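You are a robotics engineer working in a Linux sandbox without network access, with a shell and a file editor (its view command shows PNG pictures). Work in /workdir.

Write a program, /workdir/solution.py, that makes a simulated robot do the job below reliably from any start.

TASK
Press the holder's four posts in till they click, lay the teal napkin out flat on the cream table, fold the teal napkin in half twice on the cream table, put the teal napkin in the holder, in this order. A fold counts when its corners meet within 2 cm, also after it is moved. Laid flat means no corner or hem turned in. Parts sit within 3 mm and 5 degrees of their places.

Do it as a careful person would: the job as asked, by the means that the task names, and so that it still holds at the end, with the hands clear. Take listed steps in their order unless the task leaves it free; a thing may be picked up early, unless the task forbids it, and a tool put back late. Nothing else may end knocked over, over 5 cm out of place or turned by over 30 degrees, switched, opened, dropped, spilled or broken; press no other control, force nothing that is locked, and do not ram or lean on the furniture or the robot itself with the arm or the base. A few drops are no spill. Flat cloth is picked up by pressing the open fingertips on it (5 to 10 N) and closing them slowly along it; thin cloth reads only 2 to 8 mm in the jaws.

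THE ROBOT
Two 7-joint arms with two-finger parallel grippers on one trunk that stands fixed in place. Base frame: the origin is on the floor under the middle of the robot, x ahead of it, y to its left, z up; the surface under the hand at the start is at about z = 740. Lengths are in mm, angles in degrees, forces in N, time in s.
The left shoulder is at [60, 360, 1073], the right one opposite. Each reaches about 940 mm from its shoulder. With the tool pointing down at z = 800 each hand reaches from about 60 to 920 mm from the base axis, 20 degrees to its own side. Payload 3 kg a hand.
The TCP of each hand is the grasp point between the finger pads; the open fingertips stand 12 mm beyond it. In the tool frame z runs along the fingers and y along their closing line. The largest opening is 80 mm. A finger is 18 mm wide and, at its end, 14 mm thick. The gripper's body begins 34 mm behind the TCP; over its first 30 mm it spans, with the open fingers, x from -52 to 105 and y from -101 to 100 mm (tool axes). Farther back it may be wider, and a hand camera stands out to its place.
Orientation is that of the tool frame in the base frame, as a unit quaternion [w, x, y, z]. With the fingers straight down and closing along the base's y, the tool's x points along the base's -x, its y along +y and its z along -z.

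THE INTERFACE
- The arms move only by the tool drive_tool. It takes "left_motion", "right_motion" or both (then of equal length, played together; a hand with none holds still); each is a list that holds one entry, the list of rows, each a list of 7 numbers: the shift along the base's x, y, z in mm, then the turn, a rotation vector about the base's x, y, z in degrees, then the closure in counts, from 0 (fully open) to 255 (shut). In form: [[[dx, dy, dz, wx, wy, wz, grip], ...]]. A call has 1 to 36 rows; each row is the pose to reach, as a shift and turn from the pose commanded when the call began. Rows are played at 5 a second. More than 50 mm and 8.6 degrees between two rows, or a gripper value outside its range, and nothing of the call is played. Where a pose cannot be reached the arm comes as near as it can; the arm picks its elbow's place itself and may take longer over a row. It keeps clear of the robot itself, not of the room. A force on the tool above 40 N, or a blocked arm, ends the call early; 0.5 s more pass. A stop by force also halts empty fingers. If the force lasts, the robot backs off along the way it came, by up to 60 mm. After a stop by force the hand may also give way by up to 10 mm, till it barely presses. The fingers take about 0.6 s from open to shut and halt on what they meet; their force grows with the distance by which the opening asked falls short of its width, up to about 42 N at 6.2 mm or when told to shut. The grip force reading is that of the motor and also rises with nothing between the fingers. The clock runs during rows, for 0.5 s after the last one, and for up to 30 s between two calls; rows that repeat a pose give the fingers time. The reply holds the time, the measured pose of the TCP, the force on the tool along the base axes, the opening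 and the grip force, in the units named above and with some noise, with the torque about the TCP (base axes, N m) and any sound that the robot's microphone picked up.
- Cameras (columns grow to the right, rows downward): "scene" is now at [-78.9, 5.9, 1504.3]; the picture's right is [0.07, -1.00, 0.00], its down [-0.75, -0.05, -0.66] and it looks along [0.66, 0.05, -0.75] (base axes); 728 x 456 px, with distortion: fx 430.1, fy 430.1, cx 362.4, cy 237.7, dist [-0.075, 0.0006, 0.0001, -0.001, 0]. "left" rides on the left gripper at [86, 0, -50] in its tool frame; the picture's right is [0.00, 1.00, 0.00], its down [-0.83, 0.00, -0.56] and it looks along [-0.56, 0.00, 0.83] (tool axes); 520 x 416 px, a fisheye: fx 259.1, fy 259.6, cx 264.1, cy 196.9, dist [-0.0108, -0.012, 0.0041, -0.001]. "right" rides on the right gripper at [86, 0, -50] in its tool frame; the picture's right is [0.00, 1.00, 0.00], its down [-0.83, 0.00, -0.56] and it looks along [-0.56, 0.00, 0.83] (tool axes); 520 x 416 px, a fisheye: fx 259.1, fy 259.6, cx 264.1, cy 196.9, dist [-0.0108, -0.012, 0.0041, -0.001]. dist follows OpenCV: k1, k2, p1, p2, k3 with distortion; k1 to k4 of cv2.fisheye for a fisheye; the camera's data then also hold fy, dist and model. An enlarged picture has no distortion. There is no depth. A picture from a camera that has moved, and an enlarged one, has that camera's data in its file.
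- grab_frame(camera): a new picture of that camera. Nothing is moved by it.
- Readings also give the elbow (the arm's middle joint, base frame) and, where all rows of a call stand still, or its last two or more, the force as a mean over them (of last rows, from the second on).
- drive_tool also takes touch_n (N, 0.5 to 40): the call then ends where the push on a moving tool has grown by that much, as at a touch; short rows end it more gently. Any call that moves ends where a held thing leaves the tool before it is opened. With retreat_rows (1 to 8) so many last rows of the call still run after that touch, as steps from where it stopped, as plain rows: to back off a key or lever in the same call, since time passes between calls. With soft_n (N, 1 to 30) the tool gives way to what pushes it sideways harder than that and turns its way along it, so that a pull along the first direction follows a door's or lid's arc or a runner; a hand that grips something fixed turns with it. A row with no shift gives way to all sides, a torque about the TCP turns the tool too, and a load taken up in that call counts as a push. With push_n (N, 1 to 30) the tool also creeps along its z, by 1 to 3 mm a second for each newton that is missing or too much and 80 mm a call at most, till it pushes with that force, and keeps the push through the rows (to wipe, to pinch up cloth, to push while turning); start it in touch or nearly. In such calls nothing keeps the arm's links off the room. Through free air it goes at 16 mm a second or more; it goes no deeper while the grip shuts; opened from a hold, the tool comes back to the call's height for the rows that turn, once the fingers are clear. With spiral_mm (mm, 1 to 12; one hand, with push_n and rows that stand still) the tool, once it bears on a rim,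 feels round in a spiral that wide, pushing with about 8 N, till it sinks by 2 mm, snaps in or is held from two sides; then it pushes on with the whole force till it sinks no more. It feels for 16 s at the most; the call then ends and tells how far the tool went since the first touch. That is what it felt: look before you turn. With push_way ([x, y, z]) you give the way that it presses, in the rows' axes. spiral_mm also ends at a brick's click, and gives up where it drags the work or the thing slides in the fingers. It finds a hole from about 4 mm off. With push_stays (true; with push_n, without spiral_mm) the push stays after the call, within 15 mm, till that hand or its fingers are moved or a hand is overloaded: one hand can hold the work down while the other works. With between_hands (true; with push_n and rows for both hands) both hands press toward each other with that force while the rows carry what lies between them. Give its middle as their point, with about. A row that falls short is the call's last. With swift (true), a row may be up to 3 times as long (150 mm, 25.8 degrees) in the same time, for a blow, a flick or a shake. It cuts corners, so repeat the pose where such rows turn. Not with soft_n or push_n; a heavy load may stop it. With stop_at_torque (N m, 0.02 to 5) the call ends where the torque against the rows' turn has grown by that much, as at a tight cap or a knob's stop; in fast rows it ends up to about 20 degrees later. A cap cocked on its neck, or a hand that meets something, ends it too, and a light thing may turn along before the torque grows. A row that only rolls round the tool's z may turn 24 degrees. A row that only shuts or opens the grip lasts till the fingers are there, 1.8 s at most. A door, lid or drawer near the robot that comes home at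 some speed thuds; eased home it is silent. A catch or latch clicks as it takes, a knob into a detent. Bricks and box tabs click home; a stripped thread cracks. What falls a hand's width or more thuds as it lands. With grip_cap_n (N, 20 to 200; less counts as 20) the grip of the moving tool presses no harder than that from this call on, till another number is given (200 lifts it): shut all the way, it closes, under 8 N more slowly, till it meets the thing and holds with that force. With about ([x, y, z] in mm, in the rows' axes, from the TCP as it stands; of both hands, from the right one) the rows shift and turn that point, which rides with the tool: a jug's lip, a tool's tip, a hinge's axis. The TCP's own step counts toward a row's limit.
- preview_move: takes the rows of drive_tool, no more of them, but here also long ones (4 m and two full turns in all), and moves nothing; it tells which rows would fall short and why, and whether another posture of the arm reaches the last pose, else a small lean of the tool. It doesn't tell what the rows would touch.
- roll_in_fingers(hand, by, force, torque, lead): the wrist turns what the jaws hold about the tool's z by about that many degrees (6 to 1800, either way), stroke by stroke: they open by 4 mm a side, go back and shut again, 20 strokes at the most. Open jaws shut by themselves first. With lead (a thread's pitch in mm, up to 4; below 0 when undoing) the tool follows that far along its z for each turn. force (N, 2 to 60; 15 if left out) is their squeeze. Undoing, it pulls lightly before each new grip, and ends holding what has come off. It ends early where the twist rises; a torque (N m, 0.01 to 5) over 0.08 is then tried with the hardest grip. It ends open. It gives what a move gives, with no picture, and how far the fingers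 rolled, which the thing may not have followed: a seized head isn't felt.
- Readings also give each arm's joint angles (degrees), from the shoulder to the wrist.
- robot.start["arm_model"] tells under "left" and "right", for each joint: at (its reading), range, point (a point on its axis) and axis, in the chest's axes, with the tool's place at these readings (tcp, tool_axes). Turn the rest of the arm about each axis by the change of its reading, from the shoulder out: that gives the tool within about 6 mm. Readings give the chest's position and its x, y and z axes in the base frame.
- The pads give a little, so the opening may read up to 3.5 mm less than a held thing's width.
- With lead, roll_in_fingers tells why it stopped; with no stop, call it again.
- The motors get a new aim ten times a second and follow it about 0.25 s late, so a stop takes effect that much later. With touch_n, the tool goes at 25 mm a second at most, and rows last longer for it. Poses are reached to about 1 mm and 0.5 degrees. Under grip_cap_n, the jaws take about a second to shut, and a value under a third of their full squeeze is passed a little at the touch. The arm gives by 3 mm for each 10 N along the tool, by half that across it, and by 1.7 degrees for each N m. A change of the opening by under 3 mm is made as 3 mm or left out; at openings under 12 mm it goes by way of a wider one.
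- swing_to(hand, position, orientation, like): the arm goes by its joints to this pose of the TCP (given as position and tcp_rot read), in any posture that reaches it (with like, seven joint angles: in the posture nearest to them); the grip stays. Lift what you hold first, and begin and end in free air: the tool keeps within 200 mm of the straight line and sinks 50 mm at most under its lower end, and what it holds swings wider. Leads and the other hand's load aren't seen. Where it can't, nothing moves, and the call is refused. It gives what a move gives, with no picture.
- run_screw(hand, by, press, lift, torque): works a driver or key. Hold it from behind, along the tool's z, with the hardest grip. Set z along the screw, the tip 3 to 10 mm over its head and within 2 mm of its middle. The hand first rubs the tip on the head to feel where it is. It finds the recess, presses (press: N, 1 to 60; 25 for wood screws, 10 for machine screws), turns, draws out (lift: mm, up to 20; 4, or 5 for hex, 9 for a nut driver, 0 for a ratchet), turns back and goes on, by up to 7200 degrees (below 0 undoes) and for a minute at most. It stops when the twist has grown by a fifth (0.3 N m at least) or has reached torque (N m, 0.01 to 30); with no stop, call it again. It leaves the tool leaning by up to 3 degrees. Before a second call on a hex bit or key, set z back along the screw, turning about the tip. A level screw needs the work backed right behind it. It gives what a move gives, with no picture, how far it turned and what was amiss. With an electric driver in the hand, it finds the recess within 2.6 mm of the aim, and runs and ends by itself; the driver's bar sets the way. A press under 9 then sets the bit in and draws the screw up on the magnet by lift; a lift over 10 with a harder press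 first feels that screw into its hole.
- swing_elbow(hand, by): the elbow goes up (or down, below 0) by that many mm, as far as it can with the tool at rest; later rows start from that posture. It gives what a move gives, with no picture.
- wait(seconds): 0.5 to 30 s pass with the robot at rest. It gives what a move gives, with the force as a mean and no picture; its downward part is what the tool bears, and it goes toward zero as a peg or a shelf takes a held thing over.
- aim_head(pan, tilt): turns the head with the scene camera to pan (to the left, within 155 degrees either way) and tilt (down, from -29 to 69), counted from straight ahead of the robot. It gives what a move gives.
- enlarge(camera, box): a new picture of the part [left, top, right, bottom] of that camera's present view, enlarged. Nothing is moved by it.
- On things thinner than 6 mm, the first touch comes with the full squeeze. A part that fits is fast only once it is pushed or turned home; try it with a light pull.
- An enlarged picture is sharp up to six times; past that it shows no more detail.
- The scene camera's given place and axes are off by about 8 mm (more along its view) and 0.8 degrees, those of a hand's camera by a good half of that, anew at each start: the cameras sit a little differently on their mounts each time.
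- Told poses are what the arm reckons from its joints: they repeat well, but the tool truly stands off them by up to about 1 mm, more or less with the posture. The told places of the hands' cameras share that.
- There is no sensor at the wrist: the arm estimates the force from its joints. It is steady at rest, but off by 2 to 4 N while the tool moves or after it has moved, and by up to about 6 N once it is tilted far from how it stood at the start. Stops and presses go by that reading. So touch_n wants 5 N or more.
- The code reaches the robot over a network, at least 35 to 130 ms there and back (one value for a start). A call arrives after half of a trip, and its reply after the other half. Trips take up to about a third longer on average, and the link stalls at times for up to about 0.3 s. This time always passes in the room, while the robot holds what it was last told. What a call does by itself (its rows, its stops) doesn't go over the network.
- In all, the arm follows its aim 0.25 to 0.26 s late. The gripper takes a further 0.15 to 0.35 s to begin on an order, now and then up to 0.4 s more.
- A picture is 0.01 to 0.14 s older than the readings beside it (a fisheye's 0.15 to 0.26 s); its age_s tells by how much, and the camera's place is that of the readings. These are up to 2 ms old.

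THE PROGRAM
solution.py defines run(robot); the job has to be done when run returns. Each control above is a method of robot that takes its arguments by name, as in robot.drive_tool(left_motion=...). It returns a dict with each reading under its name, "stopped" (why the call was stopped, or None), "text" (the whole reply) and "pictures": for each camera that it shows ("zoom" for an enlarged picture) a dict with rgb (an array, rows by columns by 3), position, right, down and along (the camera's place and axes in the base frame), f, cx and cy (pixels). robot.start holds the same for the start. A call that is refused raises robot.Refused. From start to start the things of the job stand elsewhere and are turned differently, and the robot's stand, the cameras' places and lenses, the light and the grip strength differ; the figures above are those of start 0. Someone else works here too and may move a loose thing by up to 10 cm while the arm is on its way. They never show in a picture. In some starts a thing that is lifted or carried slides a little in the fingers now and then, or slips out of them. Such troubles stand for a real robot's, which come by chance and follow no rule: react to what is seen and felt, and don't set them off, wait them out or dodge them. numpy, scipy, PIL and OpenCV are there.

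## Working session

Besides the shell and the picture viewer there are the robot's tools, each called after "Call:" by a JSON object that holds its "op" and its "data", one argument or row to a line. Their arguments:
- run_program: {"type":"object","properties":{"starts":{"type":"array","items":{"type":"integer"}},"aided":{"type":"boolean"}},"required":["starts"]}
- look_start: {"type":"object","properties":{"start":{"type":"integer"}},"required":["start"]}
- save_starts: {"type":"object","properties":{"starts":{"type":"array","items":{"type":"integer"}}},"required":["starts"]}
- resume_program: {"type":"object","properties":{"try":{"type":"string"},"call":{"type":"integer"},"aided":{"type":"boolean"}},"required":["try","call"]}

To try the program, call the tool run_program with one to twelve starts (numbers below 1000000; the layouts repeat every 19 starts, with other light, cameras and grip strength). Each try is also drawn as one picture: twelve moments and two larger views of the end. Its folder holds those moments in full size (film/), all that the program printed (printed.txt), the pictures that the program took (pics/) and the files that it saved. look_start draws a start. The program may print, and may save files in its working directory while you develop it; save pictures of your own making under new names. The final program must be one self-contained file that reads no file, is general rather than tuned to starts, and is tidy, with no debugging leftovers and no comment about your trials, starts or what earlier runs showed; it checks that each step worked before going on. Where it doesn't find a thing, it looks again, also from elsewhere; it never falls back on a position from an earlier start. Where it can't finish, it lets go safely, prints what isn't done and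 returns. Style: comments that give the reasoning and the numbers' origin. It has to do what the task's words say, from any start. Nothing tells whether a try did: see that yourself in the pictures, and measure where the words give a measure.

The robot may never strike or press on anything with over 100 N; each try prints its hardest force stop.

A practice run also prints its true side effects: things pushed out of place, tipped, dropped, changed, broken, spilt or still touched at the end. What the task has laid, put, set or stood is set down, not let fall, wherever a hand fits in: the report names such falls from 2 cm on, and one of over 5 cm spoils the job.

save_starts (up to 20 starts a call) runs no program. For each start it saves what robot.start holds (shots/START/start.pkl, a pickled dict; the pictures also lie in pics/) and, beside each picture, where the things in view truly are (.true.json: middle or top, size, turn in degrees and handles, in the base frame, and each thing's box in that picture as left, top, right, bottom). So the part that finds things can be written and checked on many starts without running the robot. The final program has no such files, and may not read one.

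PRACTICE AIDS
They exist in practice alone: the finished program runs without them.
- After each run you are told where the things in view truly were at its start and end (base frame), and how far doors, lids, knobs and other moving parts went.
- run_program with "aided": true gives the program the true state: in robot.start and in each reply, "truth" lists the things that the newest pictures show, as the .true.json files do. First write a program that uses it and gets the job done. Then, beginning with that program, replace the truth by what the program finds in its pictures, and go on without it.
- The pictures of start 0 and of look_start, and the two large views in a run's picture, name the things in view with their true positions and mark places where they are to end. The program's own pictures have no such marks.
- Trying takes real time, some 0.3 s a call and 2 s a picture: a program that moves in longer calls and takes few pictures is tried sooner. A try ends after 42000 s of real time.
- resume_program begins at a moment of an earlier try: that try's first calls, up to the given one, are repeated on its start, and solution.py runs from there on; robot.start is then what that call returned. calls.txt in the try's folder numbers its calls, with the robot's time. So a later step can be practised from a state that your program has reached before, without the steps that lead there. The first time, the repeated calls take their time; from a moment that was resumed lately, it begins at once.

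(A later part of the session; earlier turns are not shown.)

View /workdir/v/a.png

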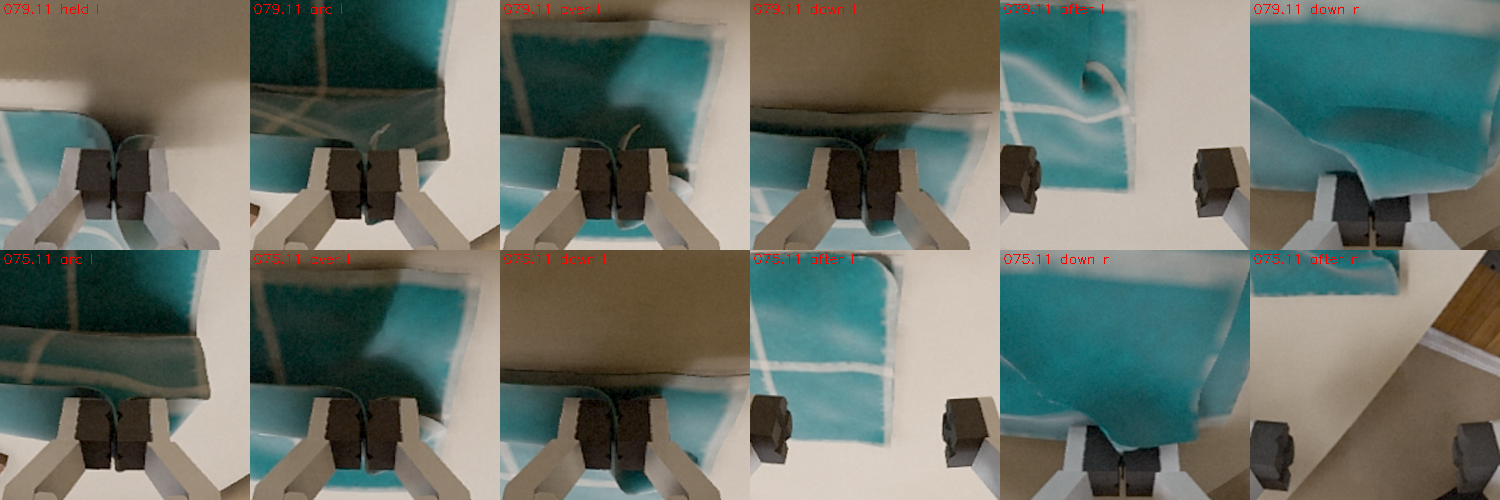

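```bash
cd /workdir && sed -n 1,60p src/b_vision.py && cat > /tmp/fc.py <<'E'
import sys,pickle,glob,numpy as np
sys.path.insert(0,'/workdir/src')
from dev import load_mod
m=load_mod()
R={}
for f in sorted(glob.glob('/workdir/runs/05[25]_*/seen.pkl')):
    k=0
    for d in pickle.load(open(f,'rb')):
        t=d['truth']
        if not t or t['lies_open']<0.95 or d['tag'] not in('s0','s0b','hover','corner'): continue
        k+=1
        if k>14: break
        v=m.View(d['picture'],d['mount']); C=np.array(t['own_corners'])
        for i,c in enumerate(C):
            out=m.unit(c[:2]-C[:,:2].mean(0))
            if c[2]>745 or min(m.dist(c,C[i-1]),m.dist(c,C[(i+1)%4]))<364: continue
            if d['camera']!='scene' and m.dist(v.eye[:2],c[:2])>140: continue
            r=m.find_corner(v,d['cream'],c[:2]+np.random.randn(2)*8,out)
            e=[99,99] if r is None else [(r[0]-c[:2])@out,(r[0]-c[:2])@m.left_of(out)]
            R.setdefault((d['camera']=='scene',i),[]).append(e)
for k in sorted(R):
    E=np.array(R[k]); ok=E[:,0]<90; print(k,len(E),(~ok).sum(),'out',np.percentile(E[ok,0],[2,16,50,84,98]),'side',np.percentile(E[ok,1],[2,16,50,84,98]))
E
time python3 /tmp/fc.py
```

```text
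# ---- The things, as measured on them ----
TABLE_SIZE = (690.0, 990.0)
HOLDER_SIDE, HOLDER_Z = 270.0, 758.0
HOLES = 121.0 * np.array([[1, 0], [0, 1], [-1, 0], [0, -1]])   # one in the middle of each side
HOLE_RADIUS = 7.3
BLOCK_SIZE, BLOCK_Z = (200.0, 40.0), 758.0
SEATS = np.array([[-75.0, 0], [-25, 0], [25, 0], [75, 0]])     # the posts' places in the block
POST_RADIUS, POST_LENGTH, POST_FOOT_Z = 7.0, 69.0, 744.0       # block and holder take 14 mm of it
BALL_RADIUS = 7.6                                              # a post ends in a ball at its top
POST_SEEN = 0.35                                               # posts score 0.5 to 0.8, bare table under 0.2
# The cameras' mount errors by the description: degrees, then mm, most along the view.
MOUNT_SPREAD = {camera: share * np.array([0.8, 0.8, 0.8, 8.0, 8.0, 20.0])
                for camera, share in (("scene", 1.0), ("left", 0.6), ("right", 0.6))}


# ---- Finding the rigid things ----

def tints(view, cream=np.zeros(3), blur=0.7):
    """Log red/green, log green/blue and log brightness, each less the table's own value.

    Ratios hardly change in shadow, and taking the table as zero removes a camera's
    colour cast. In the first, teal is under -0.3, beech near 0.17, the holder near 0.35.
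    """
    logs = np.log(cv2.GaussianBlur(view.rgb.astype(np.float32), (0, 0), blur) + 4.0)
    out = np.dstack([logs[..., 0] - logs[..., 1], logs[..., 1] - logs[..., 2], logs[..., 1]])
    return (out - cream).astype(np.float32)


def seen(view, points, margin=4):
    """Which points fall into the picture; a hand camera's own fingers and dark rim are left out."""
    uv = view.project(points)
    inside = np.all((uv > margin) & (uv < view.size - margin), axis=-1)
    if view.picture.get("model") == "fisheye":
        xy = (uv - view.middle) / view.focal
        # The fingertips begin 0.25 rad under the axis; the lens is dark beyond 1.05 rad.
        inside &= (xy[..., 1] < 0.24) & (np.linalg.norm(xy, axis=-1) < 1.0)
    return inside


def cream_of(view, area):
    """The table's tints in this camera: it fills most of that area, so the median is its own."""
    chart = Chart(np.mean(area, 0), 500.0, 8.0)
    grid = chart.grid(TABLE_Z)
    return np.median(view.sample(grid, tints(view))[chart.mask(area) & seen(view, grid)], axis=0)


def best_rectangle(chart, score, size, angles, rim=0.0):
    """The pose at which a rectangle covers the most score, and its mean score there.

    With a rim, the score in a band that wide round it counts against it.
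    """
    best = (-np.inf, None)
    half = math.ceil((math.hypot(*size) / 2 + 1.5 * rim) / chart.step) * chart.step
    stencil = Chart((0, 0), half, chart.step)
    for angle in angles:
        inner = stencil.mask(placed(rectangle(*size), (0, 0, angle)))
        band = stencil.mask(placed(rectangle(size[0] + 2 * rim, size[1] + 2 * rim), (0, 0, angle))) & ~inner
        kernel = inner / inner.sum() - band / max(band.sum(), 1)
        fit = cv2.filter2D(score.astype(np.float32), -1, kernel.astype(np.float32), borderType=cv2.BORDER_CONSTANT)
        _, value, _, cell = cv2.minMaxLoc(fit)
(False, 0) 5 0 out [-6.5 -5.8 -5.2 -4.9 -4.6] side [-0.   0.2  0.5  0.6  0.7]
(False, 1) 3 0 out [-2.7 -2.6 -2.4 -2.3 -2.2] side [-1.1 -1.  -0.8  0.1  0.5]
(False, 2) 4 0 out [-1.4 -1.2 -0.8 -0.6 -0.5] side [-0.5 -0.3  0.2  0.6  0.8]
(False, 3) 11 0 out [-3.7 -3.2 -2.5 -1.8 -1.5] side [-1.2 -1.  -0.4  0.9  1.1]
(True, 0) 4 0 out [-9.5 -9.1 -8.2 -7.3 -6.9] side [0.6 0.7 1.2 1.8 2. ]
(True, 1) 3 0 out [-3.6 -3.6 -3.6 -2.9 -2.6] side [-3.1 -2.   0.7  1.2  1.4]
(True, 2) 5 0 out [-1.9 -1.7 -1.4 -0.4  0.4] side [-8.8 -4.4 -0.3  0.2  0.3]
(True, 3) 8 0 out [-8.4 -8.2 -6.4 -5.4 -5.3] side [-5.1 -4.2 -2.1  0.8  1.5]
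real	0m9.766s
user	0m1.996s
sys	0m2.099s
```

```bash
cd /workdir && ls src bak && wc -l src/*.py && cat src/a_core.py
```

```text
bak:
c5
c6
c7
c8

src:
a_core.py
b_vision.py
base0.py
build.py
c_room.py
d_posts.py
dev.py
e_shape.py
f_cloth.py
g_napkin.py
h_main.py
layouts.py
lg.sh
sheet.py
x1.py
x2.py
x3.py
x4.py
z0.py
z1.py
z10.py
z11.py
z12.py
z13.py
z14.py
z15.py
z16.py
z17.py
z18.py
z19.py
z2.py
z20.py
z21.py
z22.py
z23.py
z24.py
z25.py
z26.py
z27.py
z28.py
z29.py
z3.py
z30.py
z31.py
z32.py
z33.py
z34.py
z35.py
z36.py
z37.py
z38.py
z39.py
z4.py
z5.py
z6.py
z6h.py
z7.py
z8.py
z9.py
zcom.py
zdev.py
   378 src/a_core.py
   290 src/b_vision.py
    63 src/base0.py
    20 src/build.py
   305 src/c_room.py
   438 src/d_posts.py
    34 src/dev.py
   166 src/e_shape.py
   256 src/f_cloth.py
   399 src/g_napkin.py
    19 src/h_main.py
    13 src/layouts.py
    28 src/sheet.py
    26 src/x1.py
    31 src/x2.py
     8 src/x3.py
    24 src/x4.py
     0 src/z0.py
    15 src/z1.py
    24 src/z10.py
    17 src/z11.py
     8 src/z12.py
     5 src/z13.py
     3 src/z14.py
    36 src/z15.py
    29 src/z16.py
    10 src/z17.py
     3 src/z18.py
     4 src/z19.py
    93 src/z2.py
    27 src/z20.py
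    55 src/z21.py
   110 src/z22.py
    61 src/z23.py
    66 src/z24.py
    73 src/z25.py
    66 src/z26.py
    65 src/z27.py
    18 src/z28.py
    59 src/z29.py
    74 src/z3.py
    76 src/z30.py
    33 src/z31.py
    45 src/z32.py
    72 src/z33.py
    75 src/z34.py
    99 src/z35.py
   111 src/z36.py
    28 src/z37.py
    40 src/z38.py
   122 src/z39.py
    47 src/z4.py
    63 src/z5.py
    53 src/z6.py
    45 src/z6h.py
    55 src/z7.py
     3 src/z8.py
    19 src/z9.py
    14 src/zcom.py
    34 src/zdev.py
  4453 total
import contextlib
import itertools
import math

import cv2
import numpy as np
from scipy import ndimage, optimize
from scipy.spatial.transform import Rotation
import time, pickle, json  # DEV
np.set_printoptions(precision=1, suppress=True, linewidth=200)  # DEV
def log(*a): open("log.txt", "a").write(" ".join(str(x) for x in a) + "\n")  # DEV

# Lengths are in mm, angles in degrees, forces in N; places are in the base frame.

# ---- The robot, from its description ----
HANDS = ("left", "right")
OTHER = {"left": "right", "right": "left"}
SIDE = {"left": 1.0, "right": -1.0}
SHOULDER = {"left": np.array([60.0, 360.0, 1073.0]), "right": np.array([60.0, -360.0, 1073.0])}
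DOWN = np.diag([-1.0, 1.0, -1.0])   # fingers down, hand camera toward the robot
UP = np.array([0.0, 0.0, 1.0])
FULL_OPEN = 80.0
TIP = 12.0                          # the fingertips stand this far beyond the TCP
FINGER = (18.0, 14.0)               # a fingertip's width and thickness
WRIST_BACK, WRIST_OFF = 207.0, 88.0  # the wrist's middle from the TCP (arm model)
UPPER_ARM, FOREARM = 327.0, 393.0   # (arm model)
ELBOW_MAX_Y = 388.0                 # the elbow bulges by 95 mm, and the wall on the left may stand at 515
ARM_MAX, ARM_MIN = 690.0, 245.0     # shoulder to wrist: 719 stretched, 225 folded, less a margin
ROLL_RANGE = {"left": (-195.0, 105.0), "right": (-105.0, 195.0)}  # last joint, less 14 degrees
MAX_ROWS = 36

TABLE_Z = 740.0


class Trouble(Exception):
    """A step has failed in a way that trying again does not mend."""


# ---- Geometry ----

def unit(v):
    v = np.asarray(v, float)
    return v / max(np.linalg.norm(v), 1e-9)


def heading(deg):
    """The level unit vector at that angle from the base's x."""
    return np.array([math.cos(math.radians(deg)), math.sin(math.radians(deg))])


def angle_of(v):
    return math.degrees(math.atan2(v[1], v[0]))


def wrap(deg, period=360.0):
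    return (deg + period / 2) % period - period / 2


def left_of(v):
    return np.array([-v[1], v[0]])


def at(xy, z):
    return np.array([xy[0], xy[1], z], float)


def dist(a, b):
    return float(np.linalg.norm(np.asarray(a, float) - np.asarray(b, float)))


def placed(points, pose):
    """Points of a thing's own plane in the base frame; its pose is (x, y, angle)."""
    u = heading(pose[2])
    return np.asarray(pose[:2]) + np.asarray(points, float) @ np.array([u, left_of(u)])


def rectangle(length, width):
    return np.array([[-1, -1], [1, -1], [1, 1], [-1, 1]]) * [length / 2, width / 2]


class Pose:
    """A tool pose: the TCP, a yaw about the vertical and a lean.

    At yaw 0 the hand camera looks along +x and the jaws close along y. The
    lean is a level vector: the fingers point that way by its length in degrees.
    Blending these numbers never winds the wrist the long way round.
    """

    def __init__(self, p, yaw=0.0, lean=(0.0, 0.0)):
        self.p, self.yaw, self.lean = np.array(p, float), float(yaw), np.array(lean, float)

    @property
    def rot(self):
        swing, turn = (cv2.Rodrigues(np.radians(v))[0] for v in ([self.lean[1], -self.lean[0], 0], [0, 0, self.yaw]))
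        return swing @ turn @ DOWN

    def moved(self, shift):
        return Pose(self.p + shift, self.yaw, self.lean)

    @property
    def tilt(self):
        return float(self.lean @ heading(self.yaw))

    def at_height(self, z):
        return Pose(at(self.p, z), self.yaw, self.lean)

    def blend(self, other, t):
        return Pose(self.p + t * (other.p - self.p), self.yaw + t * (other.yaw - self.yaw),
                    self.lean + t * (other.lean - self.lean))
    def __repr__(self): return f"<{self.p} yaw {self.yaw:.0f} lean {self.lean}>"  # DEV


def tilted(p, yaw, tilt):
    """A pose tilted about the jaws' closing line, so both fingertips stay level; above 0 the camera dips."""
    return Pose(p, yaw, tilt * heading(yaw))


def dip(tilt):
    """How far under the TCP a tilted finger's lowest edge lies."""
    return TIP * math.cos(math.radians(tilt)) + FINGER[0] / 2 * math.sin(math.radians(abs(tilt)))


def bearing(hand, p):
    """The direction from that hand's shoulder to a place."""
    return angle_of(np.asarray(p)[:2] - SHOULDER[hand][:2])


def wrist_of(hand, pose):
    z = pose.rot[:, 2]
    flange = pose.p - WRIST_BACK * z
    # The wrist's middle lies beside the tool's axis, toward the forearm, which comes from above.
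    back = SHOULDER[hand] + 150.0 * UP - flange
    return flange + WRIST_OFF * unit(back - (back @ z) * z)


def elbow_of(hand, wrist):
    """The elbow stands in the arm's upright plane; a hand drawn in sends it back and outward."""
    arm = wrist - SHOULDER[hand]
    length = np.linalg.norm(arm)
    rise = math.asin(arm[2] / length) + math.acos((UPPER_ARM ** 2 + length ** 2 - FOREARM ** 2) / (2 * UPPER_ARM * length))
    return SHOULDER[hand] + UPPER_ARM * at(math.cos(rise) * unit(arm[:2]), math.sin(rise))


def reaches(hand, pose, spare=0.0):
    """Whether the arm gets there with its last joint in range and its elbow off the wall."""
    wrist, (low, high) = wrist_of(hand, pose), ROLL_RANGE[hand]
    return (ARM_MIN + spare <= dist(wrist, SHOULDER[hand]) <= ARM_MAX - spare
            and low <= pose.yaw - bearing(hand, pose.p) <= high
            and (hand == "right" or elbow_of(hand, wrist)[1] < max(ELBOW_MAX_Y, wrist[1])))


def wrist_bend(hand, pose):
    """The angle between forearm and fingers at a pose within reach."""
    wrist = wrist_of(hand, pose)
    return math.degrees(math.acos(unit(wrist - elbow_of(hand, wrist)) @ pose.rot[:, 2]))


# ---- Cameras ----

class View:
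    """A picture with its camera's place, corrected by a mount error (turn, shift in its axes)."""

    def __init__(self, picture, error=np.zeros(6)):
        self.picture, self.rgb = picture, picture["rgb"]
        told = np.array([picture["right"], picture["down"], picture["along"]], float).T
        told = Rotation.from_matrix(told).as_matrix()
        self.axes = told @ Rotation.from_rotvec(error[:3], degrees=True).as_matrix()
        self.eye = np.asarray(picture["position"], float) + told @ error[3:]
        self.focal = np.array([picture["f"], picture.get("fy", picture["f"])])
        self.middle = np.array([picture["cx"], picture["cy"]])
        self.size = np.array(self.rgb.shape[1::-1])

    def project(self, points):
        """The pixels of points (any shape ending in 3)."""
        c = (np.asarray(points, float) - self.eye) @ self.axes
        k, model = self.picture.get("dist"), self.picture.get("model")
        if model == "fisheye":
            r = np.maximum(np.hypot(c[..., 0], c[..., 1]), 1e-9)
            t = np.arctan2(r, c[..., 2])
            bent = t * (1 + k[0] * t ** 2 + k[1] * t ** 4 + k[2] * t ** 6 + k[3] * t ** 8)
            xy = c[..., :2] * (np.where(t < 1.5, bent, 9.0) / r)[..., None]
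        else:
            xy = c[..., :2] / np.maximum(c[..., 2:], 1.0)
            if model == "radial":
                x, y = np.clip(xy[..., 0], -1.5, 1.5), np.clip(xy[..., 1], -1.5, 1.5)
                r2 = x * x + y * y
                gain = 1 + k[0] * r2 + k[1] * r2 ** 2 + k[4] * r2 ** 3
                xy = np.stack([x * gain + 2 * k[2] * x * y + k[3] * (r2 + 2 * x * x),
                               y * gain + k[2] * (r2 + 2 * y * y) + 2 * k[3] * x * y], -1)
        return xy * self.focal + self.middle

    def rays(self, pixels):
        """Unit directions in the base frame through pixels (n by 2)."""
        xy = (np.asarray(pixels, float).reshape(-1, 1, 2) - self.middle) / self.focal
        k, model = self.picture.get("dist"), self.picture.get("model")
        if model == "fisheye":
            xy = cv2.fisheye.undistortPoints(xy, np.eye(3), np.asarray(k, float))
        elif model == "radial":
            xy = cv2.undistortPoints(xy, np.eye(3), np.asarray(k, float))
        d = np.c_[xy.reshape(-1, 2), np.ones(len(xy))] @ self.axes.T
        return d / np.linalg.norm(d, axis=1, keepdims=True)

    def on_level(self, pixels, z):
        """Where the rays through pixels meet the level plane at height z (n by 2)."""
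        d = self.rays(pixels)
        return (self.eye + d * ((z - self.eye[2]) / np.minimum(d[:, 2], -1e-3))[:, None])[:, :2]

    def sample(self, points, image=None):
        """The picture's values at points (rows by columns by 3); 0 outside the picture."""
        uv = self.project(points).astype(np.float32)
        return cv2.remap(self.rgb if image is None else image, uv[..., 0], uv[..., 1], cv2.INTER_LINEAR)


class Chart:
    """A level map seen from above, with x up and y to the left, `step` mm to a cell."""

    def __init__(self, centre, half, step):
        self.step = step
        self.origin = np.asarray(centre[:2], float) + half
        self.shape = tuple(np.round(np.ones(2) * 2 * half / step).astype(int) + 1)

    def places(self, cells):
        return self.origin - np.asarray(cells, float)[..., ::-1] * self.step

    def cells(self, places):
        """(column, row) of places."""
        return ((self.origin - np.asarray(places, float)[..., :2]) / self.step)[..., ::-1]

    def grid(self, z):
        rows, cols = np.indices(self.shape)
        return np.dstack([self.places(np.dstack([cols, rows])), np.full(self.shape, float(z))])

    def mask(self, polygon):
        out = np.zeros(self.shape, np.uint8)
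        cv2.fillPoly(out, [np.round(self.cells(polygon) * 16).astype(np.int32)], 1, shift=4)
        return out > 0


# ---- The robot's calls ----

class Rig:
    """Keeps the latest readings and turns poses into rows."""

    def __init__(self, robot):
        self.robot = robot
        self.now = dict(robot.start)
        self.opening = {h: self.width(h) if self.width(h) > 16 else 0.0 for h in HANDS}
        self.mount = {c: np.zeros(6) for c in ("scene",) + HANDS}
        self.clicks = 0

    def note(self, reply):
        self.now.update(reply)
        self.clicks += "snap" in str(reply.get("heard"))
        if reply.get("heard"): log("      heard", reply["heard"], self.now["time_s"])  # DEV
        if self.now["left_elbow"][1] > 410: log("      ELBOW", self.now["left_elbow"], self.pose("left"), self.now["left_joint angles"])  # DEV
        return reply

    def width(self, hand):
        return self.now[hand + "_width"]

    def force(self, hand):
        return np.array(self.now[hand + "_wrist_force"], float)

    def rot(self, hand):
        w, x, y, z = self.now[hand + "_tcp_rot"]
        return Rotation.from_quat([x, y, z, w]).as_matrix()

    def pose(self, hand):
        rot, p = self.rot(hand), self.now[hand + "_position"]
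        z = rot[:, 2]
        lean = unit(z[:2]) * math.degrees(math.acos(np.clip(-z[2], -1, 1)))
        yaw = angle_of((Pose(p, 0.0, lean).rot @ DOWN).T @ -rot[:, 0])
        middle = bearing(hand, p) + np.mean(ROLL_RANGE[hand])
        return Pose(p, middle + wrap(yaw - middle), lean)

    @staticmethod
    def rows(start, steps):
        """The rows for [(pose, opening), ...] from a start; their turns run on past half a turn."""
        rows, last = [], np.zeros(3)
        for pose, opening in steps:
            turn = Rotation.from_matrix(pose.rot @ start.rot.T).as_rotvec(degrees=True)
            last = min(turn, turn - 360 * unit(turn), key=lambda option: dist(option, last))
            rows.append([*map(float, pose.p - start.p), *map(float, last),
                         int(np.clip(round(255 * (1 - opening / FULL_OPEN)), 0, 255))])
        return rows

    def can_follow(self, way):
        """Whether the robot's own preview finds a list of {hand: pose} within reach and clear of itself."""
        motions = {hand + "_motion": [self.rows(self.pose(hand), [(poses[hand], 0) for poses in way])]
                   for hand in way[0]}
        try:
            text = self.robot.preview_move(**motions)["text"]
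        except self.robot.Refused:
            log("      preview refused")  # DEV
            return False
        if "fall short" in text: log("      preview", text.replace("\n", " | ")[:200])  # DEV
        return "fall short" not in text

    def play(self, steps, **options):
        """Plays {hand: [(pose, opening), ...]}; a stop ends it."""
        starts = {hand: self.pose(hand) for hand in steps}
        for first in range(0, len(next(iter(steps.values()))), MAX_ROWS):
            motions = {}
            for hand in steps:
                part = steps[hand][first:first + MAX_ROWS]
                motions[hand + "_motion"] = [self.rows(starts[hand], part)]
                starts[hand], self.opening[hand] = part[-1]
            reply = self.note(self.robot.drive_tool(**motions, **options))
            if reply["stopped"]:
                log("      stop:", reply["stopped"][:110], {h: self.pose(h) for h in steps})  # DEV
                break
        return reply

    def follow(self, ways, speed=200.0, opening=None, rest=0, **options):
        """Takes the hands through {hand: [poses]} together, starting and ending gently."""
        ways = {h: [self.pose(h)] + list(w) for h, w in ways.items()}
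        legs = len(next(iter(ways.values()))) - 1
        # Each leg's length in rows: five rows a second, at most 45 mm and 7.5 degrees a row.
        spans = [max(max(dist(w[i].p, w[i + 1].p) / min(speed / 5, 45.0),
                         math.hypot(w[i + 1].yaw - w[i].yaw, dist(w[i].lean, w[i + 1].lean)) / 7.0, 1e-3)
                     for w in ways.values()) for i in range(legs)]
        marks = np.r_[0.0, np.cumsum(spans)]
        count = math.ceil(marks[-1]) + (1 if marks[-1] > 1.5 else 0)
        steps = np.ones(count)
        steps[[0, -1]] = 0.5
        times = np.interp(np.cumsum(steps) / steps.sum() * marks[-1], marks, np.arange(legs + 1))
        rows = {}
        for hand, way in ways.items():
            gap = self.opening[hand] if opening is None else opening
            poses = [way[min(int(t), legs - 1)].blend(way[min(int(t), legs - 1) + 1], t - min(int(t), legs - 1))
                     for t in times]
            rows[hand] = [(pose, gap) for pose in poses + poses[-1:] * rest]
        return self.play(rows, **options)

    def go(self, goals, **options):
        return self.follow({h: [pose] for h, pose in goals.items()}, **options)

    def set_jaws(self, hands, opening, rows=1, rest=2, **options):
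        """Takes the jaws to that opening in so many rows, with the hands at rest."""
        return self.play({h: [(self.pose(h), w) for w in [*np.linspace(self.opening[h], opening, rows + 1)[1:]] + [opening] * rest]
                          for h in hands}, **options)

    def swing(self, hand, pose, joints):
        """Goes to a pose by the joints, to the posture nearest to those angles; by rows if that is refused."""
        x, y, z, w = map(float, Rotation.from_matrix(pose.rot).as_quat())
        try:
            self.note(self.robot.swing_to(hand=hand, position=pose.p.tolist(), orientation=[w, x, y, z],
                                          like=[float(angle) for angle in joints]))
        except self.robot.Refused:
            log("      swing refused")  # DEV
            self.go({hand: pose})

    def raise_elbow(self, hand):
        """Brings an elbow that has dodged outward back over its arm, if it can, with the tool at rest."""
        with contextlib.suppress(self.robot.Refused):
            self.note(self.robot.swing_elbow(hand=hand, by=80.0))

    def wait(self, seconds):
        return self.note(self.robot.wait(seconds=seconds))

    def look(self, camera):
        picture = self.note(self.robot.grab_frame(camera=camera))["pictures"][camera]
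        return View(picture, self.mount[camera])

    def enlarge(self, view, points):
        """The part of the head's present view that holds these points, enlarged."""
        pixels = view.project(points)
        box = np.r_[np.maximum(pixels.min(0), 0), np.minimum(pixels.max(0), view.size - 1)]
        reply = self.note(self.robot.enlarge(camera="scene", box=[int(v) for v in box]))
        return View(reply["pictures"]["zoom"], self.mount["scene"])
# DEV<


def devtruth(rig, name):
    t = rig.now.get("truth") or []
    t = t["things"] if isinstance(t, dict) else t
    return [(x.get("centre"), x.get("tilt"), x.get("yaw")) if "own_corners" not in x else (np.array(x["own_corners"]).astype(int).tolist(), x["lies_open"], x["top_z"]) for x in t if x["name"] == name]
# DEV>
```

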